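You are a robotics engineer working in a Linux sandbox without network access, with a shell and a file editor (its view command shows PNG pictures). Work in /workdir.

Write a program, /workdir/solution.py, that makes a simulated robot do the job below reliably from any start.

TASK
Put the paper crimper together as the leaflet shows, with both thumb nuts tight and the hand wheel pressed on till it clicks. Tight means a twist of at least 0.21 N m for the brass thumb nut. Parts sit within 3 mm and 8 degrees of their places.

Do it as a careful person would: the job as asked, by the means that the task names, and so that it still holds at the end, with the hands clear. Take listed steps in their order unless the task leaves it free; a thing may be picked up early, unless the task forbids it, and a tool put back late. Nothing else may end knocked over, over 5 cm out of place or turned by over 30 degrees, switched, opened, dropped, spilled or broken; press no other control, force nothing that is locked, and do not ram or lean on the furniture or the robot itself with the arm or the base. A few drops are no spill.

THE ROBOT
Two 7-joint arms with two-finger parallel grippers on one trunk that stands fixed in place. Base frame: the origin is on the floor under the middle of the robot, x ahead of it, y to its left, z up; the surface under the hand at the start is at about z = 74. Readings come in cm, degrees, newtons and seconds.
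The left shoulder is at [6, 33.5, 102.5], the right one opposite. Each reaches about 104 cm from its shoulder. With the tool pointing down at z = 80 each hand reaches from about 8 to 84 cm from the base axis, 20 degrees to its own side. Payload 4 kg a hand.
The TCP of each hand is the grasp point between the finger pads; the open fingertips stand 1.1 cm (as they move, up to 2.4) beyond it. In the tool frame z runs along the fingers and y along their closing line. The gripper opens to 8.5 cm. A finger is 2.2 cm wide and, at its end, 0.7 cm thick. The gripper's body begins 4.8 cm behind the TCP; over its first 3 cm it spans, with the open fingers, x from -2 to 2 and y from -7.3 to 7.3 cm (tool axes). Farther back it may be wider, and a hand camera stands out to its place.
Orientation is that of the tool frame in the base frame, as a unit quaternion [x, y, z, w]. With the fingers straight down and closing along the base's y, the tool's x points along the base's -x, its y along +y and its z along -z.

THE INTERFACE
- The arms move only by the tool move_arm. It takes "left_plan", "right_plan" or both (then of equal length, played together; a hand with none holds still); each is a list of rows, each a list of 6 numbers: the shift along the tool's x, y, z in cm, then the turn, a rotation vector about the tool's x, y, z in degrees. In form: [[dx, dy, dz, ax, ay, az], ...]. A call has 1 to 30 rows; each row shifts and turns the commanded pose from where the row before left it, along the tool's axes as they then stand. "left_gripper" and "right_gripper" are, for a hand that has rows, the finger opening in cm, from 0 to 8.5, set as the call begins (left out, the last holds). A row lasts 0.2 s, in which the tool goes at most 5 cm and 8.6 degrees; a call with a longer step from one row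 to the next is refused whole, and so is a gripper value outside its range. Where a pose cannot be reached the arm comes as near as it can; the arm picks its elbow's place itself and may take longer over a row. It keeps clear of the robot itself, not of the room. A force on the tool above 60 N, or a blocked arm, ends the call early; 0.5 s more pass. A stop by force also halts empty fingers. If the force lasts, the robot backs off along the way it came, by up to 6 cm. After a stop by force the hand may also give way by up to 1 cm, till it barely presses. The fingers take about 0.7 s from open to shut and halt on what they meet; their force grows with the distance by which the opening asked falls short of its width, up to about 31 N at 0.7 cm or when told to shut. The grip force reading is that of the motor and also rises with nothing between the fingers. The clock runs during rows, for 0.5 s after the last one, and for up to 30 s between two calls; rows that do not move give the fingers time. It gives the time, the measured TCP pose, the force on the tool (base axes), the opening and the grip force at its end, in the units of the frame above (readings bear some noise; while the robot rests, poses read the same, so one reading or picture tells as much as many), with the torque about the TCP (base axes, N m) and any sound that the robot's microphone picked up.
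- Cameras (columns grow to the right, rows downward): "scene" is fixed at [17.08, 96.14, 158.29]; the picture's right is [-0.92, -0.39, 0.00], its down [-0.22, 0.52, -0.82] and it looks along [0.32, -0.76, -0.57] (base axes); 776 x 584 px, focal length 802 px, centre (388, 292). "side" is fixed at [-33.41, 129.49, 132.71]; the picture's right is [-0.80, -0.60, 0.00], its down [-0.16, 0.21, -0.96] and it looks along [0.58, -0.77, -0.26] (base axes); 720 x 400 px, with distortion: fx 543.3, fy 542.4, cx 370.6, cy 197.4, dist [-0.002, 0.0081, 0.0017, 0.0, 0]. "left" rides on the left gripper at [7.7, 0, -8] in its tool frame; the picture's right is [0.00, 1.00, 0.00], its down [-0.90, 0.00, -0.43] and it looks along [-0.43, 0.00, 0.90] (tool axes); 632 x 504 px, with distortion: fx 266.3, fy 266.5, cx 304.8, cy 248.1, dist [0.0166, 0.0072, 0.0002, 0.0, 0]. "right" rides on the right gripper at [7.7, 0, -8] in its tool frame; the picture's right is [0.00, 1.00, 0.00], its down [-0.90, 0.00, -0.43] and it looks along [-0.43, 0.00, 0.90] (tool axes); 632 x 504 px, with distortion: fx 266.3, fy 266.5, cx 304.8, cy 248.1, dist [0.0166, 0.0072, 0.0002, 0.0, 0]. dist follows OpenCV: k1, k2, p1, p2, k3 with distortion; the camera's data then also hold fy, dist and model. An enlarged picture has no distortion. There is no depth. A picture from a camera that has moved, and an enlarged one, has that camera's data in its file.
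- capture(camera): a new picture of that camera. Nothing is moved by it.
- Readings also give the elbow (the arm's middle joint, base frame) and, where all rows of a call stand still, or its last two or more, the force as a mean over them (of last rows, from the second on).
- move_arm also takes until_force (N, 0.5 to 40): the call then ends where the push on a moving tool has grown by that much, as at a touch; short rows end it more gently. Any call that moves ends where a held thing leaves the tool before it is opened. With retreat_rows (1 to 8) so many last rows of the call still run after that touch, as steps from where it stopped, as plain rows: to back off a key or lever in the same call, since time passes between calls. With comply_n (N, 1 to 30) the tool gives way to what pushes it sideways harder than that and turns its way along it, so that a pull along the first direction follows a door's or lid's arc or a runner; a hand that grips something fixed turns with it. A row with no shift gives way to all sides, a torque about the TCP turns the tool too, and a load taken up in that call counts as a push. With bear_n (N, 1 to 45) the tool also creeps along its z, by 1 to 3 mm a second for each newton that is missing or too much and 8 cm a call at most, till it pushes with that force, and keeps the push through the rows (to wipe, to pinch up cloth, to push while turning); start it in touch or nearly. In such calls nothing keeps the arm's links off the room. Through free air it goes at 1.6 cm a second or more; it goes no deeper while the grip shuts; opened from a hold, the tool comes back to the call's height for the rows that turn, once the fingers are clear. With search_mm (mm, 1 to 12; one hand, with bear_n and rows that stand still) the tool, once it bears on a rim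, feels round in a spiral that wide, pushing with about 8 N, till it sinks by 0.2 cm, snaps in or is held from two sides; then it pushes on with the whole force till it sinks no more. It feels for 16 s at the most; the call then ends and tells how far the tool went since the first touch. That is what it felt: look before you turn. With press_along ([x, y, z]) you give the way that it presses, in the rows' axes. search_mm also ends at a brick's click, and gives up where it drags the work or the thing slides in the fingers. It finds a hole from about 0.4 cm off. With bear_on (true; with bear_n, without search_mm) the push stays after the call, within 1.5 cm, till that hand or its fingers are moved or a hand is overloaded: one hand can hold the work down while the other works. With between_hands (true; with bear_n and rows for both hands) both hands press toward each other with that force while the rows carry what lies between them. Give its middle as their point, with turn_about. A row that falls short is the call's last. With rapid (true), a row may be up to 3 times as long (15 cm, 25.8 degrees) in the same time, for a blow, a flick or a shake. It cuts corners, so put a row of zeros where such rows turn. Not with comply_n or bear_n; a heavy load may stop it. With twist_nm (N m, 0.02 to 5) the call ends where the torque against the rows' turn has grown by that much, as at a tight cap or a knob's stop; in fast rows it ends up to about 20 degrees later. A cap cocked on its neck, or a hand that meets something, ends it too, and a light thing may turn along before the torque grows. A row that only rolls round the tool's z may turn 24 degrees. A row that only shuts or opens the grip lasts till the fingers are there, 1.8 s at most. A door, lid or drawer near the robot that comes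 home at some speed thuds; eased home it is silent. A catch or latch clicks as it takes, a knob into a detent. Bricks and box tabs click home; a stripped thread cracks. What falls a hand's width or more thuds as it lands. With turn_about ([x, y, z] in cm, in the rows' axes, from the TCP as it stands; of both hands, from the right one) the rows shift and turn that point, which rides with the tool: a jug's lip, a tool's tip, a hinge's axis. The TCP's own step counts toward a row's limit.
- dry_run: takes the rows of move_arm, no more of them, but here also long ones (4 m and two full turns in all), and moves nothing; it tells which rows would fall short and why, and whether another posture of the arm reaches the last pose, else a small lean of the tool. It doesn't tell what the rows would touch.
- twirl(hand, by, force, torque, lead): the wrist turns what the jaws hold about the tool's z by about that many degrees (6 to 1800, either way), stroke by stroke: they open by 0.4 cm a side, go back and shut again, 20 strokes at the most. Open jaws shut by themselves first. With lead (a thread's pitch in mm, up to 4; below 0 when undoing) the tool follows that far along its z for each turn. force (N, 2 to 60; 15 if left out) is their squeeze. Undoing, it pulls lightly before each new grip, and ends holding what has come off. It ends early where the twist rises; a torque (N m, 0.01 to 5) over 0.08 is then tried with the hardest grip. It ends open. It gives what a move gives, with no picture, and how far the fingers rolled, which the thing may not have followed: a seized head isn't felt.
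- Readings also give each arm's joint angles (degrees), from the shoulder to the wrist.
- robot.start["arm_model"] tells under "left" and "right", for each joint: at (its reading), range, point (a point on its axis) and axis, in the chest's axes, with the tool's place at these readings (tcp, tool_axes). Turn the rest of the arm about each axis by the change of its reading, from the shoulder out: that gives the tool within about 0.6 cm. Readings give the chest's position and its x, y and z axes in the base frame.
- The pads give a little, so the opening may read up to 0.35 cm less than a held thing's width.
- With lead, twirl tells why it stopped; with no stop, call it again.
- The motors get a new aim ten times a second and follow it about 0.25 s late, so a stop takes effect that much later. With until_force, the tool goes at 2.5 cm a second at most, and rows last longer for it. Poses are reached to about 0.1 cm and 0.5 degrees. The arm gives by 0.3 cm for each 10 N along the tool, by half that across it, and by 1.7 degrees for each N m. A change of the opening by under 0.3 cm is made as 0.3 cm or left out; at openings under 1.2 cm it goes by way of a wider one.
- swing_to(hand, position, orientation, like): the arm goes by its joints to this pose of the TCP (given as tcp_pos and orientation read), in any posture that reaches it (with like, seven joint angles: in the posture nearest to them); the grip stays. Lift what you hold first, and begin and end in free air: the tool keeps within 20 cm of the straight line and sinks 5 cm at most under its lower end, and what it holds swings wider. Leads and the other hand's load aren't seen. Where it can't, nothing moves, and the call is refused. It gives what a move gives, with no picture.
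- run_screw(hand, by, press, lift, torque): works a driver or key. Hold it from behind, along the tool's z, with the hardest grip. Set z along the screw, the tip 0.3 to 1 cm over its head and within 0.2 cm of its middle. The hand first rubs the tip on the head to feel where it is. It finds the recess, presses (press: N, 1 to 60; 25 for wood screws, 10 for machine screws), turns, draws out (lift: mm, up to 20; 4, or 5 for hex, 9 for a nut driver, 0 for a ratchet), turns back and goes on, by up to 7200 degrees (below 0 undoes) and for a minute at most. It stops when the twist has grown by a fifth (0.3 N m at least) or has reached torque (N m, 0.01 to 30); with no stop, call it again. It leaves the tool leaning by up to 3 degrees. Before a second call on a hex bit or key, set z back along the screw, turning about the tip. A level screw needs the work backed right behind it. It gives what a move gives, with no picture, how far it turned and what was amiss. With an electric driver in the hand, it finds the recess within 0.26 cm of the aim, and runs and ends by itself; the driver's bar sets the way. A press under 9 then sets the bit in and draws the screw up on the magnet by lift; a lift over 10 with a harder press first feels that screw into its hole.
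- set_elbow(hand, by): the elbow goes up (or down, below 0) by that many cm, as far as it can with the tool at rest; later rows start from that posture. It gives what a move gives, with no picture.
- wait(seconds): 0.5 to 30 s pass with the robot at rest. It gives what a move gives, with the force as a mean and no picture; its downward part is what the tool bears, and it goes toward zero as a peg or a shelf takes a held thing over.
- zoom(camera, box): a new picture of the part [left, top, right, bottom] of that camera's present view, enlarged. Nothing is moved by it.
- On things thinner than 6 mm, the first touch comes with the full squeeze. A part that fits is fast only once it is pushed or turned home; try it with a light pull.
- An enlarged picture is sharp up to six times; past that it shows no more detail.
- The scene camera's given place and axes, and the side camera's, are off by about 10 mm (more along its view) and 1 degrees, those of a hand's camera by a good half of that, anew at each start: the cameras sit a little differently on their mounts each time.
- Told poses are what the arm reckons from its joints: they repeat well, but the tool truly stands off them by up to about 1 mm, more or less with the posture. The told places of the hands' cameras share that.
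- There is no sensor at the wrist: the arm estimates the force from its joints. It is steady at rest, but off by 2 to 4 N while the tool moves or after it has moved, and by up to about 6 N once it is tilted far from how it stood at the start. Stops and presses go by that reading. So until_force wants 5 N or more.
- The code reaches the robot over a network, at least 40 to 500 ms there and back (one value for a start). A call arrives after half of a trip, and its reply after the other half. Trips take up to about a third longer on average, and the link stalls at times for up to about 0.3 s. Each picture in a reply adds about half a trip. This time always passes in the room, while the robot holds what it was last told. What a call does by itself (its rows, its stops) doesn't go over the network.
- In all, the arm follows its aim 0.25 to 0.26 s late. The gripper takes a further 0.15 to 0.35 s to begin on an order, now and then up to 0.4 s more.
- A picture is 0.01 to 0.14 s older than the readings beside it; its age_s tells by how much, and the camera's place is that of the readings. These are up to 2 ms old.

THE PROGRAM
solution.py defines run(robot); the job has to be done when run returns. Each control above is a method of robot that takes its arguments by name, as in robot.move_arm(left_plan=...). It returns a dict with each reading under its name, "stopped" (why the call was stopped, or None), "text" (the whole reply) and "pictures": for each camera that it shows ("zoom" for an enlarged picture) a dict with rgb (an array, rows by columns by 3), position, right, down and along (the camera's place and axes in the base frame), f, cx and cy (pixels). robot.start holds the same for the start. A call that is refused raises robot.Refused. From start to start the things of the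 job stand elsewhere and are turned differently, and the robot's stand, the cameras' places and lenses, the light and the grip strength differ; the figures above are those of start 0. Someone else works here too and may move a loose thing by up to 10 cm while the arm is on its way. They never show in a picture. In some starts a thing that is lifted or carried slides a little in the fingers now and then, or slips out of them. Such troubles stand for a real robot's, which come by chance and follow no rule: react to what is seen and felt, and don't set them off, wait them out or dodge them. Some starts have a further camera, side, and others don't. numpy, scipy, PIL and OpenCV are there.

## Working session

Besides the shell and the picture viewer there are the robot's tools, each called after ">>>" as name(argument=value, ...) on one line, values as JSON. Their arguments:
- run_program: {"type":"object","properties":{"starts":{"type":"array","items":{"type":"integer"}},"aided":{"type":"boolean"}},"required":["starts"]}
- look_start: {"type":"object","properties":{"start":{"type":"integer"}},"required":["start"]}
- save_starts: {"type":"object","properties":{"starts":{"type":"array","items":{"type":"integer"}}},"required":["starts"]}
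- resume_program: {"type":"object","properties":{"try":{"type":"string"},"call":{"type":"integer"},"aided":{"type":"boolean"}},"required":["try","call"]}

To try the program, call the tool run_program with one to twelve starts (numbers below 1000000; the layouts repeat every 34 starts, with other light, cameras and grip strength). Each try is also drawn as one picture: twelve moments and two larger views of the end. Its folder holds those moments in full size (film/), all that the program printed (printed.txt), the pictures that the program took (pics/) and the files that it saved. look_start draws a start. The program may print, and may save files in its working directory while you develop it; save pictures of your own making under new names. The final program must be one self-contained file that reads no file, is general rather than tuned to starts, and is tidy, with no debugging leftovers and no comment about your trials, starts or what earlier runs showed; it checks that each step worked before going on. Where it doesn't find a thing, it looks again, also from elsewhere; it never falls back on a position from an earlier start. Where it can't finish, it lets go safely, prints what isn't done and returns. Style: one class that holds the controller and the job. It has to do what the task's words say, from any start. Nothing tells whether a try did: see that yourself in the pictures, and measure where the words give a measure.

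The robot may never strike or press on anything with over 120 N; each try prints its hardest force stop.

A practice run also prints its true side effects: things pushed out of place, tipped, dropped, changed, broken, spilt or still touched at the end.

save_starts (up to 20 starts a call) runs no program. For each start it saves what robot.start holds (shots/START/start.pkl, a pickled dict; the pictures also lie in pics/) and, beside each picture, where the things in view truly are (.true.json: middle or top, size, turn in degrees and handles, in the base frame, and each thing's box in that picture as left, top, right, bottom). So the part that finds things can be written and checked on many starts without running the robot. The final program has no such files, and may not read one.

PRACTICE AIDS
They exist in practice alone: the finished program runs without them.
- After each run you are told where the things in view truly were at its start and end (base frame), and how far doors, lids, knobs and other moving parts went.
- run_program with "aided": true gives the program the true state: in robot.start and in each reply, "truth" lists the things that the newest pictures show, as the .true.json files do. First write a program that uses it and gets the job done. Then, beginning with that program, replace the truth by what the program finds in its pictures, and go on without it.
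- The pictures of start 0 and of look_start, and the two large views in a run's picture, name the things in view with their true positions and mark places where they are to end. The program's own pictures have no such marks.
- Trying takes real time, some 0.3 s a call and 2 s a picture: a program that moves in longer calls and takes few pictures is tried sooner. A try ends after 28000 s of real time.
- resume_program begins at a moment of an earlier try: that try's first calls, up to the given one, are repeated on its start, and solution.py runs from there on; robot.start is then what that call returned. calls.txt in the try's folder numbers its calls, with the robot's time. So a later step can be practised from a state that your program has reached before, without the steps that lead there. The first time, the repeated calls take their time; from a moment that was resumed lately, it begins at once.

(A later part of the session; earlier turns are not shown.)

>>> run_program(starts=[136,137,138,139,140,141,144,145,146,147,152,155])

```text
start 136: the program ran to its end; ended at 1000 s after 424 calls; force stops 0; side effects: none; picture: runs/026_start136/film.png
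truly, at the start (base frame, cm): wooden feed block middle [58.5, 11.5, 76.6], turned -90.0 degrees; wooden feed block middle [58.9, -31.3, 76.6], turned 105.0 degrees; purple crimping roller middle [78.8, 17.0, 76.7], turned -4.0 degrees; teal crimping roller middle [78.8, -30.1, 76.7], turned 0.0 degrees; bearing block middle [57.3, 31.1, 75.4], turned 81.0 degrees; bearing block middle [65.4, 32.3, 75.1], turned 147.0 degrees; bearing block middle [53.0, 9.1, 75.0], turned -80.0 degrees; bearing block middle [63.5, 22.2, 75.9], turned 126.0 degrees; crimper bridge middle [71.5, 17.0, 76.3], turned -90.0 degrees; brass thumb nut middle [66.1, -27.9, 75.6], turned -127.0 degrees; brass thumb nut middle [63.3, 6.4, 75.6], turned -2.0 degrees; red hand wheel middle [70.0, -37.4, 77.1], turned 0.0 degrees; crimper frame middle [64.5, -6.5, 80.4], turned -90.0 degrees; crimper project board middle [69.0, -6.5, 75.7], turned -90.0 degrees
truly, at the end (base frame, cm): wooden feed block middle [59.1, -6.4, 78.0], turned -90.0 degrees; wooden feed block middle [70.0, -6.4, 78.0], turned 90.0 degrees; purple crimping roller middle [64.6, -6.4, 78.3], turned 180.0 degrees; teal crimping roller middle [64.5, -7.3, 81.4], turned 1.0 degrees; bearing block middle [64.6, 1.0, 79.8], turned 90.0 degrees; bearing block middle [64.5, -13.8, 82.9], turned -90.0 degrees; bearing block middle [64.5, -13.8, 79.8], turned -90.0 degrees; bearing block middle [64.5, 1.0, 82.9], turned 90.0 degrees; crimper bridge middle [64.6, -6.5, 84.4], turned -90.0 degrees; brass thumb nut middle [63.0, 0.2, 86.1], turned -75.0 degrees; brass thumb nut middle [66.0, -13.2, 86.1], turned -15.0 degrees; red hand wheel middle [64.5, -16.6, 81.4], turned 0.0 degrees
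T: dev drop wood 21/22 at [-6.  0.  6.]
T: the wood has left the fingers
T: the purple has left the fingers
T: dev drop bearing 20/20 at [ 0.  7. 13.]
T: the bearing has left the fingers
The crimper is put together.
calls 424 clock 999.8 done 12

start 137: the program ran to its end; ended at 1311 s after 543 calls; force stops 0; side effects: none; picture: runs/026_start137/film.png
truly, at the start (base frame, cm): wooden feed block middle [57.8, 12.8, 76.2], turned -96.0 degrees; wooden feed block middle [60.5, -30.0, 76.6], turned 95.0 degrees; purple crimping roller middle [83.8, 17.0, 76.7], turned -1.0 degrees; teal crimping roller middle [83.8, -30.1, 76.7], turned 4.0 degrees; bearing block middle [73.4, 31.5, 75.1], turned 171.0 degrees; bearing block middle [62.2, 25.1, 75.9], turned 165.0 degrees; bearing block middle [64.0, 15.8, 75.9], turned -122.0 degrees; bearing block middle [69.3, 24.0, 75.9], turned 71.0 degrees; crimper bridge middle [76.5, 17.0, 76.3], turned -90.0 degrees; brass thumb nut middle [77.5, -42.4, 75.6], turned 148.0 degrees; brass thumb nut middle [72.0, -20.1, 75.6], turned 8.0 degrees; red hand wheel middle [75.0, -37.4, 77.1], turned 0.0 degrees; crimper frame middle [69.5, -6.5, 80.4], turned -90.0 degrees; crimper project board middle [74.0, -6.5, 75.7], turned -90.0 degrees
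truly, at the end (base frame, cm): wooden feed block middle [75.1, -6.5, 78.0], turned -90.0 degrees; wooden feed block middle [64.1, -6.4, 78.0], turned -90.0 degrees; purple crimping roller middle [69.5, -6.4, 78.3], turned 179.0 degrees; teal crimping roller middle [69.5, -7.5, 81.4], turned 179.0 degrees; bearing block middle [69.5, -13.9, 82.9], turned -90.0 degrees; bearing block middle [69.5, 0.9, 82.9], turned 90.0 degrees; bearing block middle [69.5, -13.9, 79.8], turned -90.0 degrees; bearing block middle [69.6, 1.0, 79.8], turned 90.0 degrees; crimper bridge middle [69.6, -6.5, 84.4], turned -90.0 degrees; brass thumb nut middle [71.1, -13.2, 86.1], turned -76.0 degrees; brass thumb nut middle [68.0, 0.2, 86.1], turned -105.0 degrees; red hand wheel middle [69.5, -16.7, 81.4], turned 0.0 degrees
T: dev drop wood 29/29 at [ -8. -14.  14.]
T: the wood has left the fingers
T: dev drop bearing 24/24 at [  0. -10.  13.]
T: dev drop bearing 14/18 at [-0.  7. 15.]
T: the bearing has left the fingers
T: dev drop nut 17/20 at [ 1. -7. 15.]
T: dev drop wheel 13/16 at [ -0. -13.   8.]
The crimper is put together.
calls 543 clock 1310.9 done 12

start 138: the program ran to its end; ended at 2278 s after 938 calls; force stops 0; side effects: crimper nut0 on the floor; picture: runs/026_start138/film.png
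truly, at the start (base frame, cm): wooden feed block middle [53.5, 26.5, 76.6], turned -90.0 degrees; wooden feed block middle [51.4, -15.9, 76.6], turned -17.0 degrees; purple crimping roller middle [73.8, 32.0, 76.7], turned -4.0 degrees; teal crimping roller middle [73.8, -15.1, 76.7], turned 0.0 degrees; bearing block middle [47.9, 30.1, 75.0], turned -14.0 degrees; bearing block middle [58.0, 45.3, 75.6], turned -125.0 degrees; bearing block middle [52.6, 37.1, 75.9], turned -56.0 degrees; bearing block middle [59.8, 22.3, 75.9], turned -90.0 degrees; crimper bridge middle [66.5, 32.0, 76.3], turned -90.0 degrees; brass thumb nut middle [48.2, 0.9, 74.7], turned 149.0 degrees; brass thumb nut middle [50.7, -5.3, 75.6], turned -168.0 degrees; red hand wheel middle [65.0, -22.4, 77.1], turned 0.0 degrees; crimper frame middle [59.5, 8.5, 80.4], turned -90.0 degrees; crimper project board middle [64.0, 8.5, 75.7], turned -90.0 degrees
truly, at the end (base frame, cm): wooden feed block middle [54.1, 8.4, 78.0], turned 90.0 degrees; wooden feed block middle [65.1, 8.5, 78.0], turned -90.0 degrees; purple crimping roller middle [59.6, 8.5, 78.3], turned 0.0 degrees; teal crimping roller middle [59.6, 7.4, 81.4], turned 0.0 degrees; bearing block middle [59.5, 15.9, 79.8], turned 90.0 degrees; bearing block middle [59.5, 1.2, 82.9], turned -90.0 degrees; bearing block middle [59.5, 1.1, 79.8], turned -90.0 degrees; bearing block middle [59.5, 15.9, 82.9], turned 90.0 degrees; crimper bridge middle [59.6, 8.5, 84.4], turned 90.0 degrees; brass thumb nut middle [26.7, -50.2, 0.7], turned -25.0 degrees; brass thumb nut middle [61.0, 1.8, 86.1], turned -14.0 degrees; red hand wheel middle [65.0, -22.4, 77.1], turned 0.0 degrees; crimper frame middle [59.5, 8.5, 80.4], turned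 -90.0 degrees; crimper project board middle [64.0, 8.5, 75.7], turned -90.0 degrees; crimper leaflet middle [89.4, 6.7, 87.3], turned -90.0 degrees
T: dev drop bearing 30/32 at [-0. -9. 13.]
T: dev drop nut 14/17 at [-2.  7. 15.]
T: no left thumb nut is found within reach
T: no left thumb nut is found within reach
T: no left thumb nut is found within reach
T: no left thumb nut is found within reach
71, in fit_parts
    self.recover(seats)
    ~~~~~~~~~~~~^^^^^^^
  File "solution.py", line 1698, in recover
    if s._n > 4: raise KeyError("dev: too many troubles")
                 ^^^^^^^^^^^^^^^^^^^^^^^^^^^^^^^^^^^^^^^^
KeyError: 'dev: too many troubles'

calls 938 clock 2277.8 done 10

start 139: the program ran to its end; ended at 1071 s after 383 calls; force stops 0; side effects: none; picture: runs/026_start139/film.png
truly, at the start (base frame, cm): wooden feed block middle [50.3, 28.0, 76.6], turned 83.0 degrees; wooden feed block middle [53.6, -21.8, 76.6], turned -133.0 degrees; purple crimping roller middle [73.8, 32.0, 76.7], turned -3.0 degrees; teal crimping roller middle [73.8, -15.1, 76.7], turned 1.0 degrees; bearing block middle [51.6, 46.4, 75.0], turned -159.0 degrees; bearing block middle [72.9, 46.5, 75.3], turned -144.0 degrees; bearing block middle [50.1, 36.1, 75.9], turned -90.0 degrees; bearing block middle [58.1, 36.5, 75.9], turned 139.0 degrees; crimper bridge middle [66.5, 32.0, 76.3], turned -90.0 degrees; brass thumb nut middle [54.0, -7.4, 75.6], turned -79.0 degrees; brass thumb nut middle [70.0, -29.2, 74.7], turned 162.0 degrees; red hand wheel middle [65.0, -22.4, 77.1], turned 0.0 degrees; crimper frame middle [59.5, 8.5, 80.4], turned -90.0 degrees; crimper project board middle [64.0, 8.5, 75.7], turned -90.0 degrees
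truly, at the end (base frame, cm): wooden feed block middle [65.1, 8.5, 78.0], turned -90.0 degrees; wooden feed block middle [54.0, 8.5, 78.0], turned -90.0 degrees; purple crimping roller middle [59.5, 8.5, 78.3], turned -180.0 degrees; teal crimping roller middle [59.5, 7.6, 81.4], turned 1.0 degrees; bearing block middle [59.5, 15.9, 79.8], turned 90.0 degrees; bearing block middle [59.5, 15.9, 82.9], turned 90.0 degrees; bearing block middle [59.5, 1.1, 79.8], turned -90.0 degrees; bearing block middle [59.5, 1.1, 82.9], turned -90.0 degrees; crimper bridge middle [59.6, 8.5, 84.4], turned 90.0 degrees; brass thumb nut middle [61.1, 1.8, 86.1], turned -75.0 degrees; brass thumb nut middle [58.0, 15.2, 86.1], turned 165.0 degrees; red hand wheel middle [59.5, -1.7, 81.4], turned 0.0 degrees
T: the wood has left the fingers
T: the wood has left the fingers
T: dev drop purple 17/22 at [-0.  0. 16.]
T: dev drop bearing 11/15 at [ 0.  7. 15.]
T: the nut has left the fingers
The crimper is put together.
calls 383 clock 1071.1 done 12

start 140: the program ran to its end; ended at 709 s after 283 calls; force stops 0; side effects: none; picture: runs/026_start140/film.png
truly, at the start (base frame, cm): wooden feed block middle [59.1, 27.3, 76.5], turned 179.0 degrees; wooden feed block middle [58.4, -17.5, 76.4], turned -146.0 degrees; purple crimping roller middle [83.8, 27.0, 76.7], turned -2.0 degrees; teal crimping roller middle [83.8, -20.1, 76.7], turned 3.0 degrees; bearing block middle [70.1, 27.8, 75.9], turned -49.0 degrees; bearing block middle [69.4, 41.5, 75.1], turned 11.0 degrees; bearing block middle [75.6, 40.5, 75.6], turned 95.0 degrees; bearing block middle [60.2, 20.5, 75.9], turned -73.0 degrees; crimper bridge middle [76.5, 27.0, 76.3], turned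 -90.0 degrees; brass thumb nut middle [64.5, -27.5, 75.6], turned 45.0 degrees; brass thumb nut middle [69.5, -28.5, 75.6], turned 104.0 degrees; red hand wheel middle [75.0, -27.4, 77.1], turned 0.0 degrees; crimper frame middle [69.5, 3.5, 80.4], turned -90.0 degrees; crimper project board middle [74.0, 3.5, 75.7], turned -90.0 degrees
truly, at the end (base frame, cm): wooden feed block middle [64.1, 3.4, 78.0], turned 90.0 degrees; wooden feed block middle [75.1, 3.5, 78.0], turned 90.0 degrees; purple crimping roller middle [69.6, 3.4, 78.3], turned -180.0 degrees; teal crimping roller middle [69.5, 2.5, 81.4], turned 1.0 degrees; bearing block middle [69.6, 10.9, 79.8], turned 90.0 degrees; bearing block middle [69.5, -3.9, 82.9], turned -90.0 degrees; bearing block middle [69.5, 10.8, 82.9], turned 90.0 degrees; bearing block middle [69.6, -3.9, 79.8], turned -90.0 degrees; crimper bridge middle [69.6, 3.5, 84.4], turned -90.0 degrees; brass thumb nut middle [71.1, -3.2, 86.1], turned 105.0 degrees; brass thumb nut middle [68.0, 10.2, 86.1], turned 105.0 degrees; red hand wheel middle [69.5, -6.8, 81.4], turned 0.0 degrees
The crimper is put together.
calls 283 clock 708.6 done 12

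start 141: the program ran to its end; ended at 1035 s after 421 calls; force stops 0; side effects: none; picture: runs/026_start141/film.png
truly, at the start (base frame, cm): wooden feed block middle [49.7, 8.3, 76.6], turned -161.0 degrees; wooden feed block middle [50.4, -24.2, 76.6], turned 28.0 degrees; purple crimping roller middle [73.8, 17.0, 76.7], turned -4.0 degrees; teal crimping roller middle [73.8, -30.1, 76.7], turned 1.0 degrees; bearing block middle [67.7, 30.1, 75.7], turned 93.0 degrees; bearing block middle [59.4, 7.6, 75.9], turned -70.0 degrees; bearing block middle [57.0, 18.5, 75.9], turned -94.0 degrees; bearing block middle [63.1, 32.1, 75.1], turned 170.0 degrees; crimper bridge middle [66.5, 17.0, 76.3], turned -90.0 degrees; brass thumb nut middle [66.5, -32.9, 75.6], turned -18.0 degrees; brass thumb nut middle [48.4, -35.8, 74.7], turned 1.0 degrees; red hand wheel middle [65.0, -37.4, 77.1], turned 0.0 degrees; crimper frame middle [59.5, -6.5, 80.4], turned -90.0 degrees; crimper project board middle [64.0, -6.5, 75.7], turned -90.0 degrees
truly, at the end (base frame, cm): wooden feed block middle [54.0, -6.4, 78.0], turned -90.0 degrees; wooden feed block middle [65.0, -6.5, 78.0], turned 90.0 degrees; purple crimping roller middle [59.6, -6.4, 78.3], turned 0.0 degrees; teal crimping roller middle [59.5, -7.6, 81.4], turned 180.0 degrees; bearing block middle [59.5, -13.9, 79.8], turned -90.0 degrees; bearing block middle [59.6, 1.0, 79.8], turned 90.0 degrees; bearing block middle [59.5, 0.9, 82.9], turned 90.0 degrees; bearing block middle [59.5, -13.9, 82.9], turned -90.0 degrees; crimper bridge middle [59.5, -6.5, 84.4], turned 90.0 degrees; brass thumb nut middle [58.0, 0.2, 86.1], turned 14.0 degrees; brass thumb nut middle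 [61.1, -13.2, 86.1], turned 104.0 degrees; red hand wheel middle [59.5, -16.8, 81.4], turned 0.0 degrees
T: dev drop wood 19/23 at [-5.  0.  8.]
T: dev drop bearing 32/33 at [-0. 10. 13.]
T: dev drop bearing 30/35 at [-0. -7. 17.]
T: the lower right bearing block won't go in
T: dev drop teal 22/22 at [ 0.  0. 12.]
T: dev drop bearing 18/22 at [ 0. -9. 15.]
The crimper is put together.
calls 421 clock 1034.7 done 12

start 144: the program ran to its end; ended at 974 s after 394 calls; force stops 0; side effects: none; picture: runs/026_start144/film.png
truly, at the start (base frame, cm): wooden feed block middle [49.6, 19.5, 76.6], turned 161.0 degrees; wooden feed block middle [53.6, -32.8, 76.6], turned 25.0 degrees; purple crimping roller middle [73.8, 22.0, 76.7], turned -1.0 degrees; teal crimping roller middle [73.8, -25.1, 76.7], turned 4.0 degrees; bearing block middle [52.6, 29.0, 75.9], turned -97.0 degrees; bearing block middle [48.7, 11.4, 75.4], turned -110.0 degrees; bearing block middle [59.4, 22.2, 75.9], turned -140.0 degrees; bearing block middle [55.6, -15.9, 75.9], turned 100.0 degrees; crimper bridge middle [66.5, 22.0, 76.3], turned -90.0 degrees; brass thumb nut middle [60.8, -20.3, 75.6], turned 32.0 degrees; brass thumb nut middle [53.1, -25.9, 75.6], turned 12.0 degrees; red hand wheel middle [65.0, -32.4, 77.1], turned 0.0 degrees; crimper frame middle [59.5, -1.5, 80.4], turned -90.0 degrees; crimper project board middle [64.0, -1.5, 75.7], turned -90.0 degrees
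truly, at the end (base frame, cm): wooden feed block middle [54.0, -1.5, 78.0], turned -90.0 degrees; wooden feed block middle [65.0, -1.4, 78.0], turned 90.0 degrees; purple crimping roller middle [59.5, -1.5, 78.3], turned 1.0 degrees; teal crimping roller middle [59.5, -2.4, 81.4], turned -180.0 degrees; bearing block middle [59.5, -8.8, 79.8], turned -90.0 degrees; bearing block middle [59.5, -8.8, 82.9], turned -90.0 degrees; bearing block middle [59.5, 6.0, 79.8], turned 90.0 degrees; bearing block middle [59.5, 6.0, 82.9], turned 90.0 degrees; crimper bridge middle [59.5, -1.5, 84.4], turned 90.0 degrees; brass thumb nut middle [58.0, 5.2, 86.1], turned 74.0 degrees; brass thumb nut middle [61.0, -8.2, 86.1], turned 45.0 degrees; red hand wheel middle [59.5, -11.6, 81.4], turned 0.0 degrees
T: dev drop purple 27/32 at [-0.  0. 16.]
T: dev drop bearing 20/20 at [-0.  7. 13.]
T: the teal has left the fingers
T: the bridge has left the fingers
The crimper is put together.
calls 394 clock 973.5 done 12

start 145: the program ran to its end; ended at 2549 s after 992 calls; force stops 0; side effects: crimper nut0 on the floor; picture: runs/026_start145/film.png
truly, at the start (base frame, cm): wooden feed block middle [57.9, 26.4, 76.3], turned -123.0 degrees; wooden feed block middle [62.0, -14.0, 76.6], turned -144.0 degrees; purple crimping roller middle [83.8, 27.0, 76.7], turned -5.0 degrees; teal crimping roller middle [83.8, -20.1, 76.7], turned 0.0 degrees; bearing block middle [61.3, 37.4, 75.9], turned -21.0 degrees; bearing block middle [67.5, 37.8, 75.9], turned -147.0 degrees; bearing block middle [69.8, 25.7, 75.9], turned 90.0 degrees; bearing block middle [67.2, 16.6, 75.9], turned 41.0 degrees; crimper bridge middle [76.5, 27.0, 76.3], turned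 -90.0 degrees; brass thumb nut middle [58.3, 17.8, 74.7], turned 73.0 degrees; brass thumb nut middle [61.4, -25.5, 75.6], turned -173.0 degrees; red hand wheel middle [75.0, -27.4, 77.1], turned 0.0 degrees; crimper frame middle [69.5, 3.5, 80.4], turned -90.0 degrees; crimper project board middle [74.0, 3.5, 75.7], turned -90.0 degrees
truly, at the end (base frame, cm): wooden feed block middle [64.1, 3.4, 78.0], turned 90.0 degrees; wooden feed block middle [75.0, 3.5, 78.0], turned 90.0 degrees; purple crimping roller middle [69.6, 3.6, 78.3], turned 180.0 degrees; teal crimping roller middle [69.5, 2.5, 81.4], turned 180.0 degrees; bearing block middle [69.6, -3.9, 79.8], turned -90.0 degrees; bearing block middle [69.6, 10.9, 82.9], turned 88.0 degrees; bearing block middle [69.6, 10.9, 79.8], turned 90.0 degrees; bearing block middle [69.5, -3.8, 82.9], turned -90.0 degrees; crimper bridge middle [69.6, 3.6, 84.4], turned -90.0 degrees; brass thumb nut middle [105.9, 113.0, 0.7], turned 139.0 degrees; brass thumb nut middle [71.1, -3.2, 86.1], turned -15.0 degrees; red hand wheel middle [75.0, -27.4, 77.1], turned 0.0 degrees; crimper frame middle [69.5, 3.5, 80.4], turned -90.0 degrees; crimper project board middle [74.0, 3.5, 75.7], turned -90.0 degrees; crimper leaflet middle [100.3, -3.1, 87.3], turned -90.0 degrees
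T: dev drop teal 22/22 at [-0. -0. 12.]
T: dev drop bearing 22/24 at [ 0.  9. 13.]
T: dev drop bearing 32/35 at [-0. -9. 13.]
T: the fingers missed the bearing
T: dev drop nut 11/12 at [-2.  7. 15.]
T: dev drop nut 14/17 at [-1.  7. 15.]
T: no left thumb nut is found within reach
T: no left thumb nut is found within reach
T: no left thumb nut is found within reach
T: no left thumb nut is found within reach
71, in fit_parts
    self.recover(seats)
    ~~~~~~~~~~~~^^^^^^^
  File "solution.py", line 1698, in recover
    if s._n > 4: raise KeyError("dev: too many troubles")
                 ^^^^^^^^^^^^^^^^^^^^^^^^^^^^^^^^^^^^^^^^
KeyError: 'dev: too many troubles'

calls 992 clock 2548.8 done 10

start 146: the program ran to its end; ended at 883 s after 360 calls; force stops 0; side effects: none; picture: runs/026_start146/film.png
truly, at the start (base frame, cm): wooden feed block middle [52.8, 23.8, 76.3], turned 53.0 degrees; wooden feed block middle [55.5, -14.0, 76.6], turned 149.0 degrees; purple crimping roller middle [78.8, 27.0, 76.7], turned -4.0 degrees; teal crimping roller middle [78.8, -20.1, 76.7], turned 1.0 degrees; bearing block middle [66.8, 38.4, 75.9], turned -77.0 degrees; bearing block middle [53.9, 38.4, 75.5], turned -178.0 degrees; bearing block middle [62.1, 26.6, 75.9], turned -178.0 degrees; bearing block middle [63.2, 18.3, 75.9], turned -23.0 degrees; crimper bridge middle [71.5, 27.0, 76.3], turned -90.0 degrees; brass thumb nut middle [53.3, 7.9, 74.7], turned 70.0 degrees; brass thumb nut middle [56.7, -27.3, 75.6], turned -175.0 degrees; red hand wheel middle [70.0, -27.4, 77.1], turned 0.0 degrees; crimper frame middle [64.5, 3.5, 80.4], turned -90.0 degrees; crimper project board middle [69.0, 3.5, 75.7], turned -90.0 degrees
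truly, at the end (base frame, cm): wooden feed block middle [59.1, 3.5, 78.0], turned -90.0 degrees; wooden feed block middle [70.0, 3.6, 78.0], turned 90.0 degrees; purple crimping roller middle [64.5, 3.6, 78.3], turned 0.0 degrees; teal crimping roller middle [64.5, 2.6, 81.4], turned 178.0 degrees; bearing block middle [64.5, -3.9, 79.8], turned -90.0 degrees; bearing block middle [64.6, 10.9, 82.9], turned 90.0 degrees; bearing block middle [64.5, 11.0, 79.8], turned 90.0 degrees; bearing block middle [64.5, -3.8, 82.9], turned -90.0 degrees; crimper bridge middle [64.6, 3.6, 84.4], turned 90.0 degrees; brass thumb nut middle [66.1, -3.2, 86.1], turned -45.0 degrees; brass thumb nut middle [63.0, 10.2, 86.1], turned 45.0 degrees; red hand wheel middle [64.5, -6.6, 81.4], turned 0.0 degrees
T: dev drop wood 16/21 at [ 5.  0. 10.]
T: dev drop teal 18/22 at [-0. -0. 14.]
T: dev drop bearing 16/22 at [-1. 11. 17.]
T: dev drop nut 20/24 at [ 1. -7. 17.]
T: the nut has left the fingers
The crimper is put together.
calls 360 clock 883.2 done 12

start 147: the program ran to its end; ended at 647 s after 271 calls; force stops 0; side effects: none; picture: runs/026_start147/film.png
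truly, at the start (base frame, cm): wooden feed block middle [48.0, 27.8, 76.3], turned 139.0 degrees; wooden feed block middle [48.6, -10.3, 76.3], turned -76.0 degrees; purple crimping roller middle [73.8, 32.0, 76.7], turned -2.0 degrees; teal crimping roller middle [73.8, -15.1, 76.7], turned 3.0 degrees; bearing block middle [57.3, 37.4, 75.9], turned -46.0 degrees; bearing block middle [68.9, 43.4, 75.9], turned 49.0 degrees; bearing block middle [48.5, 45.2, 75.0], turned 70.0 degrees; bearing block middle [57.8, 29.2, 75.9], turned 121.0 degrees; crimper bridge middle [66.5, 32.0, 76.3], turned -90.0 degrees; brass thumb nut middle [55.7, -26.6, 75.6], turned -21.0 degrees; brass thumb nut middle [59.0, -18.2, 75.6], turned -113.0 degrees; red hand wheel middle [65.0, -22.4, 77.1], turned 0.0 degrees; crimper frame middle [59.5, 8.5, 80.4], turned -90.0 degrees; crimper project board middle [64.0, 8.5, 75.7], turned -90.0 degrees
truly, at the end (base frame, cm): wooden feed block middle [65.1, 8.4, 78.0], turned 90.0 degrees; wooden feed block middle [54.0, 8.6, 78.0], turned 90.0 degrees; purple crimping roller middle [59.6, 8.5, 78.3], turned 0.0 degrees; teal crimping roller middle [59.5, 7.5, 81.4], turned 180.0 degrees; bearing block middle [59.5, 1.1, 79.8], turned -90.0 degrees; bearing block middle [59.5, 15.8, 82.9], turned 90.0 degrees; bearing block middle [59.5, 1.1, 82.9], turned -90.0 degrees; bearing block middle [59.5, 15.9, 79.8], turned 90.0 degrees; crimper bridge middle [59.6, 8.6, 84.4], turned 90.0 degrees; brass thumb nut middle [61.0, 1.8, 86.1], turned 29.0 degrees; brass thumb nut middle [58.0, 15.2, 86.1], turned -74.0 degrees; red hand wheel middle [59.5, -1.7, 81.4], turned 0.0 degrees
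T: dev drop wood 24/26 at [6. 0. 6.]
T: dev drop teal 18/22 at [-0. -0. 14.]
The crimper is put together.
calls 271 clock 646.7 done 12

start 152: the program ran to its end; ended at 883 s after 381 calls; force stops 0; side effects: none; picture: runs/026_start152/film.png
truly, at the start (base frame, cm): wooden feed block middle [49.4, 25.3, 76.5], turned 144.0 degrees; wooden feed block middle [53.3, -17.2, 76.6], turned -111.0 degrees; purple crimping roller middle [73.8, 27.0, 76.7], turned -1.0 degrees; teal crimping roller middle [73.8, -20.1, 76.7], turned 3.0 degrees; bearing block middle [62.4, 39.3, 75.9], turned -154.0 degrees; bearing block middle [59.3, 32.5, 75.9], turned -139.0 degrees; bearing block middle [59.8, 25.7, 75.9], turned 90.0 degrees; bearing block middle [47.8, 34.3, 75.3], turned -41.0 degrees; crimper bridge middle [66.5, 27.0, 76.3], turned -90.0 degrees; brass thumb nut middle [67.5, -31.9, 75.6], turned 18.0 degrees; brass thumb nut middle [52.2, -28.5, 75.6], turned 135.0 degrees; red hand wheel middle [65.0, -27.4, 77.1], turned 0.0 degrees; crimper frame middle [59.5, 3.5, 80.4], turned -90.0 degrees; crimper project board middle [64.0, 3.5, 75.7], turned -90.0 degrees
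truly, at the end (base frame, cm): wooden feed block middle [65.0, 3.6, 78.0], turned 90.0 degrees; wooden feed block middle [54.1, 3.5, 78.0], turned -90.0 degrees; purple crimping roller middle [59.5, 3.5, 78.3], turned 1.0 degrees; teal crimping roller middle [59.5, 2.5, 81.4], turned 1.0 degrees; bearing block middle [59.5, 10.9, 79.8], turned 90.0 degrees; bearing block middle [59.5, -3.9, 79.8], turned -90.0 degrees; bearing block middle [59.5, 10.9, 82.9], turned 90.0 degrees; bearing block middle [59.5, -3.9, 82.9], turned -90.0 degrees; crimper bridge middle [59.5, 3.5, 84.4], turned 90.0 degrees; brass thumb nut middle [58.0, 10.2, 86.1], turned 165.0 degrees; brass thumb nut middle [61.1, -3.2, 86.1], turned -105.0 degrees; red hand wheel middle [59.5, -6.8, 81.4], turned 0.0 degrees
T: dev drop wood 18/19 at [-6.  0.  6.]
T: dev drop wood 24/30 at [ 5. -0. 11.]
T: dev drop bearing 14/16 at [-0.  7. 13.]
T: dev drop bearing 29/29 at [ 0. -7. 13.]
T: dev drop bearing 23/29 at [-1.  8. 17.]
T: dev drop wheel 14/16 at [  0. -13.   8.]
The crimper is put together.
calls 381 clock 883.5 done 12

start 155: the program ran to its end; ended at 1039 s after 421 calls; force stops 0; side effects: none; picture: runs/026_start155/film.png
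truly, at the start (base frame, cm): wooden feed block middle [50.8, 16.8, 76.6], turned -171.0 degrees; wooden feed block middle [50.6, -25.7, 76.6], turned 38.0 degrees; purple crimping roller middle [73.8, 22.0, 76.7], turned -3.0 degrees; teal crimping roller middle [73.8, -25.1, 76.7], turned 2.0 degrees; bearing block middle [57.8, 33.9, 75.9], turned 172.0 degrees; bearing block middle [60.2, 11.4, 75.9], turned 172.0 degrees; bearing block middle [59.8, 20.7, 75.9], turned 90.0 degrees; bearing block middle [54.6, 23.6, 75.9], turned 1.0 degrees; crimper bridge middle [66.5, 22.0, 76.3], turned -90.0 degrees; brass thumb nut middle [64.2, -26.0, 75.6], turned -168.0 degrees; brass thumb nut middle [58.6, -21.2, 75.6], turned 102.0 degrees; red hand wheel middle [65.0, -32.4, 77.1], turned 0.0 degrees; crimper frame middle [59.5, -1.5, 80.4], turned -90.0 degrees; crimper project board middle [64.0, -1.5, 75.7], turned -90.0 degrees
truly, at the end (base frame, cm): wooden feed block middle [54.0, -1.6, 78.0], turned 90.0 degrees; wooden feed block middle [65.1, -1.5, 78.0], turned 90.0 degrees; purple crimping roller middle [59.5, -1.6, 78.3], turned 0.0 degrees; teal crimping roller middle [59.5, -2.4, 81.4], turned 1.0 degrees; bearing block middle [59.6, 5.9, 79.8], turned 90.0 degrees; bearing block middle [59.5, -8.8, 82.9], turned -90.0 degrees; bearing block middle [59.5, 5.9, 82.9], turned 90.0 degrees; bearing block middle [59.5, -8.8, 79.8], turned -90.0 degrees; crimper bridge middle [59.5, -1.6, 84.4], turned 90.0 degrees; brass thumb nut middle [58.0, 5.2, 86.1], turned 165.0 degrees; brass thumb nut middle [61.0, -8.2, 86.1], turned 135.0 degrees; red hand wheel middle [59.5, -11.6, 81.4], turned 0.0 degrees
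T: dev drop wood 26/28 at [ 6. -0.  6.]
T: dev drop bearing 40/43 at [-0. -7. 13.]
T: dev drop nut 13/17 at [ 2. -7. 17.]
T: dev drop nut 12/17 at [-3.  6. 17.]
The crimper is put together.
calls 421 clock 1039.1 done 12
```

```bash
cd /workdir && ls && wc -l src/*.py && cat build.py && diff -rq src src_025
```

```text
build.py
cal008.pkl
dev.py
ed.py
exp1.py
exp2.py
exp3.py
harness.py
lib0.py
mont.py
o1.txt
o2.txt
pics
replay.py
runs
shots
solution.py
src
src_012
src_017
src_018
src_020
src_025
start0
t1.py
t10.py
t11.py
t12.py
t13.py
t14.py
t15.py
t16.py
t17.py
t18.py
t19.py
t2.py
t20.py
t21.py
t22.py
t23.py
t24.py
t25.py
t26.py
t27.py
t28.py
t29.py
t3.py
t30.py
t31.py
t4.py
t5.py
t6.py
t7.py
t8.py
t9.py
v
  180 src/a_geom.py
  119 src/b_vision.py
  144 src/c_robot.py
  160 src/d_parts.py
  255 src/e_find.py
  754 src/f_job.py
 1612 total
import sys,glob,base64
src=''.join(open(f).read() for f in sorted(glob.glob('/workdir/src/*.py')))
a=sys.argv[1:]
if a[:1]!=['final']:
    src+=open('/workdir/harness.py').read()
    if len(a)>=2 and a[0]!='-':
        st=open(glob.glob(f'/workdir/runs/{a[0]}*/state_{int(a[1]):04d}.pkl')[0],'rb').read()
        src+=f"RESUME_CALL, RESUME = {a[1]}, {base64.b64encode(st)!r}\n"
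    else: src+="RESUME_CALL, RESUME = 0, None\n"
    if len(a)>2: src+=a[2]+"\n"
compile(src,'s','exec'); open('/workdir/solution.py','w').write(src)
```

```bash
cd /workdir && cat src/a_geom.py src/b_vision.py
```

```text
"""Puts the paper crimper together.

The hand cameras find the frame and the parts by fitting their shapes to edges and colours. Each part is
measured again in the fingers, slid into its seat by feel and checked there before the next one is fetched.
"""
from functools import cache
from itertools import product
from types import SimpleNamespace as Record

import cv2
import numpy as np
from scipy.ndimage import gaussian_filter, map_coordinates
from scipy.optimize import least_squares
from scipy.spatial import ConvexHull
from scipy.spatial.transform import Rotation

EX, EY, EZ = np.eye(3)


# ---------------------------------------------------------------- poses (4 x 4, cm)

def pose(position=(0, 0, 0), rotation=np.eye(3)):
    T = np.eye(4)
    T[:3, :3], T[:3, 3] = rotation, position
    return T


def shift(x=0.0, y=0.0, z=0.0):
    return pose((x, y, z))


def turn(axis, degrees):
    return pose(rotation=Rotation.from_rotvec(np.radians(degrees) * np.asarray(axis, float)).as_matrix())


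def inverse(T):
    return pose(-T[:3, :3].T @ T[:3, 3], T[:3, :3].T)


def apply(T, points):
    return np.asarray(points, float) @ T[:3, :3].T + T[:3, 3]


def nudged(T, twist):
    """T shifted by twist[:3] and turned about its own origin by twist[3:] (radians), in the outer axes."""
    return pose(T[:3, 3] + twist[:3], Rotation.from_rotvec(twist[3:]).as_matrix() @ T[:3, :3])


def offset(A, B):
    """The twist that nudges A onto B."""
    return np.r_[B[:3, 3] - A[:3, 3], Rotation.from_matrix(B[:3, :3] @ A[:3, :3].T).as_rotvec()]


def gap(A, B):
    """Distance (cm) and angle (degrees) between two poses."""
    twist = offset(A, B)
    return np.linalg.norm(twist[:3]), np.degrees(np.linalg.norm(twist[3:]))


def unit(v):
    return v / np.maximum(np.linalg.norm(v, axis=-1, keepdims=True), 1e-12)


def dot(a, b):
    return (a * b).sum(-1)


# ---------------------------------------------------------------- shapes

def box(xs, ys, zs, rounding=0.0):
    low, high = np.sort(np.array([xs, ys, zs], float), axis=1).T
    return Record(kind="box", low=low, high=high, rounding=rounding,
                  planes=np.r_[np.c_[np.eye(3), -high], np.c_[-np.eye(3), low]])


def rod(start, end, radius, sides=0):
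    """A cylinder, or a prism with that many sides and its corners at the radius."""
    start, end = np.array(start, float), np.array(end, float)
    axis = unit(end - start)
    u = unit(np.cross(axis, EZ if abs(axis[2]) < 0.9 else EY))
    v = np.cross(axis, u)
    n = sides or 12
    angles = np.arange(n) * 2 * np.pi / n
    normals = np.outer(np.cos(angles), u) + np.outer(np.sin(angles), v)
    planes = np.r_[np.c_[normals, -normals @ start - radius * np.cos(np.pi / n)],
                   [[*axis, -axis @ end], [*-axis, axis @ start]]]
    return Record(kind="rod", start=start, end=end, axis=axis, u=u, v=v, radius=radius, sides=sides,
                  normals=normals, planes=planes)


def hull(planes):
    """Convex bodies, each given by its planes, packed for distance and sight tests."""
    return Record(planes=np.concatenate(planes), starts=np.cumsum([0] + [len(p) for p in planes[:-1]]))


def placed(shape, T, margin=0.0):
    """The planes of a shape's solids at a pose, grown by a margin."""
    back = inverse(T)
    return [solid.planes @ back - [0, 0, 0, margin] for solid in shape.solids]


def distance(bodies, points):
    """How far each point is outside the nearest body; below zero inside it."""
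    heights = points @ bodies.planes[:, :3].T + bodies.planes[:, 3]
    return np.maximum.reduceat(heights, bodies.starts, axis=-1).min(-1)


def clearance(body, poses, world):
    """For each pose of a body, the room that is left between it and the world."""
    turns, places = poses[:, :3, :3], poses[:, None, :3, 3]
    room = distance(world.bodies, body.points @ turns.transpose(0, 2, 1) + places).min(1)
    if len(world.points) and room.max() > 0:
        room = np.minimum(room, distance(body.bodies, (world.points - places) @ turns).min(1))
    return room


def hidden(bodies, points, eye):
    """Whether a body lies between each point and the eye."""
    a = points @ bodies.planes[:, :3].T + bodies.planes[:, 3]
    b = bodies.planes[:, :3] @ eye + bodies.planes[:, 3]
    t = a / np.where(np.abs(a - b) < 1e-9, 1e-9, a - b)
    enter = np.maximum.reduceat(np.where(a > 0, np.where(b > 0, 2, t), 0), bodies.starts, axis=1)
    leave = np.minimum.reduceat(np.where((a <= 0) & (b > 0), t, 1), bodies.starts, axis=1)
    return (enter < leave).any(1)


def line_marks(start, end, a, b, rounding, step):
    """Marks along an edge between two faces: rows of place, tangent, both face normals and rounding."""
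    length = np.linalg.norm(end - start)
    n = max(1, round(length / step))
    points = start + np.outer((np.arange(n) + 0.75) / (n + 0.5), end - start)
    return np.c_[points, np.tile(np.r_[(end - start) / length, a, b, rounding], (n, 1))]


def ring_marks(centre, normal, radius, step, hole=False):
    """Marks round the rim of a disc or of a hole."""
    ring = rod(centre, np.add(centre, normal), radius)
    n = max(12, round(2 * np.pi * radius / step))
    angles = np.arange(n) * 2 * np.pi / n
    out = np.outer(np.cos(angles), ring.u) + np.outer(np.sin(angles), ring.v)
    face = np.tile(ring.axis, (n, 1))
    return np.c_[centre + radius * out, np.cross(face, out), face, face if hole else out, np.zeros(n)]


def solid_marks(solid, step):
    if solid.kind == "box":
        for k in range(3):
            i, j = (k + 1) % 3, (k + 2) % 3
            for si, sj in ((-1, -1), (-1, 1), (1, -1), (1, 1)):
                a, b = si * np.eye(3)[i], sj * np.eye(3)[j]
                start = np.where(a + b > 0, solid.high, solid.low)
                end = np.where(np.eye(3)[k] > 0, solid.high, start)
                yield line_marks(start, end, a, b, solid.rounding, step)
        return
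    for centre, normal in ((solid.start, -solid.axis), (solid.end, solid.axis)):
        if not solid.sides:
            yield ring_marks(centre, normal, solid.radius, step)
            continue
        for side in solid.normals:
            middle = centre + side * solid.radius * np.cos(np.pi / solid.sides)
            half = np.cross(normal, side) * solid.radius * np.sin(np.pi / solid.sides)
            yield line_marks(middle - half, middle + half, normal, side, 0, step)
    for a, b in zip(solid.normals[:solid.sides], np.roll(solid.normals, 1, axis=0)):
        corner = unit(a + b) * solid.radius
        yield line_marks(solid.start + corner, solid.end + corner, a, b, 0, step)


def shape(solids, holes=(), step=0.4):
    """A rigid thing: convex solids, with marks on the edges where its surface folds outward."""
    bodies = hull([solid.planes for solid in solids])
    marks = np.concatenate([m for solid in solids for m in solid_marks(solid, step)])
    P, A, B = marks[:, :3], marks[:, 6:9], marks[:, 9:12]
    marks = marks[(distance(bodies, P + 0.02 * A - 0.05 * B) > 0) & (distance(bodies, P + 0.02 * B - 0.05 * A) > 0)]
    corners = marks[:, :3]
    marks = np.concatenate([marks] + [ring_marks(np.array(c, float), n, r, step / 2, True) for c, n, r in holes])
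    core = hull([solid.planes + [0, 0, 0, 0.03 + 0.3 * getattr(solid, "rounding", 0)] for solid in solids])
    flanks = [np.linspace(solid.start, solid.end, 9) + solid.radius * side
              for solid in solids if solid.kind == "rod" and solid.radius > 0.5 for side in solid.normals]
    return Record(solids=solids, marks=marks, corners=corners, skin=np.concatenate([corners] + flanks), core=core, step=step,
                  radius=np.linalg.norm(corners, axis=1).max())


# ---------------------------------------------------------------- fitting shapes to pictures

def project(view, points):
    local = apply(inverse(view.camera), points)
    return local[..., :2] / np.maximum(local[..., 2:], 1e-3) * view.f + view.centre


def cast(view, pixels, height):
    """Where the rays through pixels meet the level plane at that height."""
    rays = np.c_[(np.atleast_2d(pixels) - view.centre) / view.f, np.ones(len(np.atleast_2d(pixels)))]
    rays = rays @ view.camera[:3, :3].T
    return view.camera[:3, 3] + rays * ((height - view.camera[2, 3]) / np.minimum(rays[:, 2:], -1e-3))


def sample(image, pixels):
    flat = pixels.reshape(len(pixels), -1, 2).astype(np.float32)
    values = cv2.remap(image, flat, None, cv2.INTER_LINEAR, borderMode=cv2.BORDER_REPLICATE)
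    return values.reshape(pixels.shape[:-1] + image.shape[2:])


def outline(form, T, view, blockers=None, most=2000):
    """The points of a shape's edges that a view shows, with their outward directions in the picture."""
    eye = apply(inverse(T), view.camera[:3, 3])
    P, tangent, A, B, rounding = np.split(form.marks, [3, 6, 9, 12], axis=1)
    ray = unit(eye - P)
    facing = np.c_[dot(A, ray), dot(B, ray)]
    rim = facing.min(1) < 0
    across = unit(np.cross(tangent, ray))
    across *= np.sign(dot(across, A + B))[:, None]
    P = P + rounding * (np.where(rim[:, None], across, unit(A + B)) - A - B)
    sharp = (dot(A, B) < 0.5) | (dot(A, B) > 0.999)
    keep = (facing.max(1) > 0.02) & (rim | sharp & (facing.min(1) > 0.06))
    rows = [np.c_[P, tangent, across, rim][keep]]
    for solid in form.solids:
        if solid.kind == "rod" and not solid.sides:
            toward = eye - solid.start - solid.axis * ((eye - solid.start) @ solid.axis)
            c = min(solid.radius / np.linalg.norm(toward), 1.0)
            line = line_marks(solid.start, solid.end, EZ, EZ, 0, form.step)[:, :6]
            for side in (-1, 1):
                out = c * unit(toward) + side * np.sqrt(1 - c * c) * np.cross(solid.axis, unit(toward))
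                rows.append(np.c_[line[:, :3] + solid.radius * out, line[:, 3:], np.tile([*out, 1], (len(line), 1))])
    rows = np.concatenate(rows)
    rows = rows[::len(rows) // most + 1]
    rows = rows[~hidden(form.core, rows[:, :3], eye)]
    points = apply(T, rows[:, :3])
    pixels = project(view, points)
    along = project(view, apply(T, rows[:, :3] + 0.01 * rows[:, 3:6])) - pixels
    outward = project(view, apply(T, rows[:, :3] + 0.01 * rows[:, 6:9])) - pixels
    normals = unit(along[:, ::-1] * [1, -1])
    normals *= np.where(dot(normals, outward) < 0, -1, 1)[:, None]
    depth = (points - view.camera[:3, 3]) @ view.camera[:3, 2]
    keep = ((pixels > 4) & (pixels < np.array(view.rgb.shape[1::-1]) - 5)).all(1) & (depth > 2)
    keep &= np.linalg.norm(along, axis=1) * depth / view.f > 0.0025
    if blockers is not None and keep.any():
        keep[keep] = ~hidden(blockers, points[keep], view.camera[:3, 3])
    return Record(points=points[keep], pixels=pixels[keep], normals=normals[keep], rim=rows[keep, 9] > 0,
                  scale=view.f / depth[keep], share=keep.sum() / max(len(keep), 1))


def match_edges(view, seen, reach):
    """For each outline point, how far along its normal (px) the likeliest edge lies, and how clear that is."""
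    span = np.maximum(reach * seen.scale, 2.5)
    stride = max(1.0, span.max() / 16)
    steps = np.arange(-np.ceil(span.max() / stride) - 2, np.ceil(span.max() / stride) + 3) * stride
    sideways = seen.normals[:, ::-1] * [1, -1] * np.clip(0.05 * seen.scale, 0.8, 3)[:, None]
    grid = (seen.pixels[:, None, None] + steps[None, :, None, None] * seen.normals[:, None, None]
            + np.arange(-2, 3)[None, None, :, None] * sideways[:, None, None])
    profile = sample(view.smooth, grid).mean(2)
    slope = np.linalg.norm(profile[:, 2:] - profile[:, :-2], axis=2)
    left, middle, right = slope[:, :-2], slope[:, 1:-1], slope[:, 2:]
    place = steps[2:-2] + stride * 0.5 * (right - left) / np.maximum(2 * middle - left - right, 1e-6)
    clarity = np.where((middle >= left) & (middle > right), middle / (middle + 0.05), 0)
    merit = clarity ** 2 * np.exp(-0.5 * (place / (0.7 * span[:, None])) ** 2)
    best = (np.arange(len(merit)), merit.argmax(1))
    return np.where(merit[best] > 0, place[best], 0), np.where(merit[best] > 0, clarity[best], 0), span


def edge_equations(form, T, view, reach):
    """Weighted equations (cm) that pull a shape's outline onto a picture's edges: rows of place, pull, miss and agreement."""
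    seen = outline(form, T, view, view.blockers)
    if len(seen.points) < 6:
        return np.zeros((0, 8))
    miss, clarity, span = match_edges(view, seen, reach)
    local = apply(inverse(view.camera), seen.points)
    pull = np.c_[seen.normals, -dot(seen.normals, local[:, :2]) / local[:, 2]] @ view.camera[:3, :3].T
    weight = clarity * np.where(seen.rim, 1, 0.7) / np.sqrt(1 + (miss / (0.35 * span)) ** 2)
    weight /= np.maximum(0.03, 0.25 * span / seen.scale)
    close = np.abs(miss) < np.maximum(1.2, 0.05 * seen.scale)
    return np.c_[seen.points, pull * weight[:, None], miss / seen.scale * weight, close * np.minimum(1, clarity / 0.5)]


def stiffness(sigmas):
    """Weights of a prior, from its spreads along three axes (cm) and about them (degrees)."""
    return np.diag(1 / (np.array(sigmas, float) * np.repeat([1, np.pi / 180], 3)) ** 2)


def fit(form, T, views, sigmas, reach, axes=np.eye(3)):
    """Refine a pose on the edges in some pictures. Gives it with the share of its edges that they bear out."""
    spin = np.kron(np.eye(2), axes)
    prior, guess = spin @ stiffness(sigmas) @ spin.T, T
    for width in np.r_[np.geomspace(reach, min(reach, 0.08), 7), 0.06, 0.06]:
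        rows = np.concatenate([edge_equations(form, T, view, width) for view in views])
        if not len(rows):
            return T, 0.0
        J = np.c_[rows[:, 3:6], np.cross(rows[:, :3] - T[:3, 3], rows[:, 3:6])]
        damping = stiffness([width] * 3 + [40 * width] * 3)
        T = nudged(T, np.linalg.solve(prior + damping + J.T @ J, prior @ offset(T, guess) + J.T @ rows[:, 6]))
    return T, float(rows[:, 7].mean())


def make_view(picture, correction=np.eye(4)):
    axes = Rotation.from_matrix(np.array([picture["right"], picture["down"], picture["along"]]).T).as_matrix()
    told, rgb = pose(picture["position"], axes), np.asarray(picture["rgb"], np.float32)
    logs = np.log(cv2.GaussianBlur(rgb, (0, 0), 1.5) + 4)
    return Record(told=told, camera=told @ correction, f=picture["f"], centre=np.array([picture["cx"], picture["cy"]]) - 0.5,
                  rgb=rgb, smooth=cv2.GaussianBlur(np.sqrt(rgb / 255), (0, 0), 0.8),
                  tint=logs[..., [0, 2, 1]] - logs[..., 1:2] * np.float32([1, 1, 0]))
```

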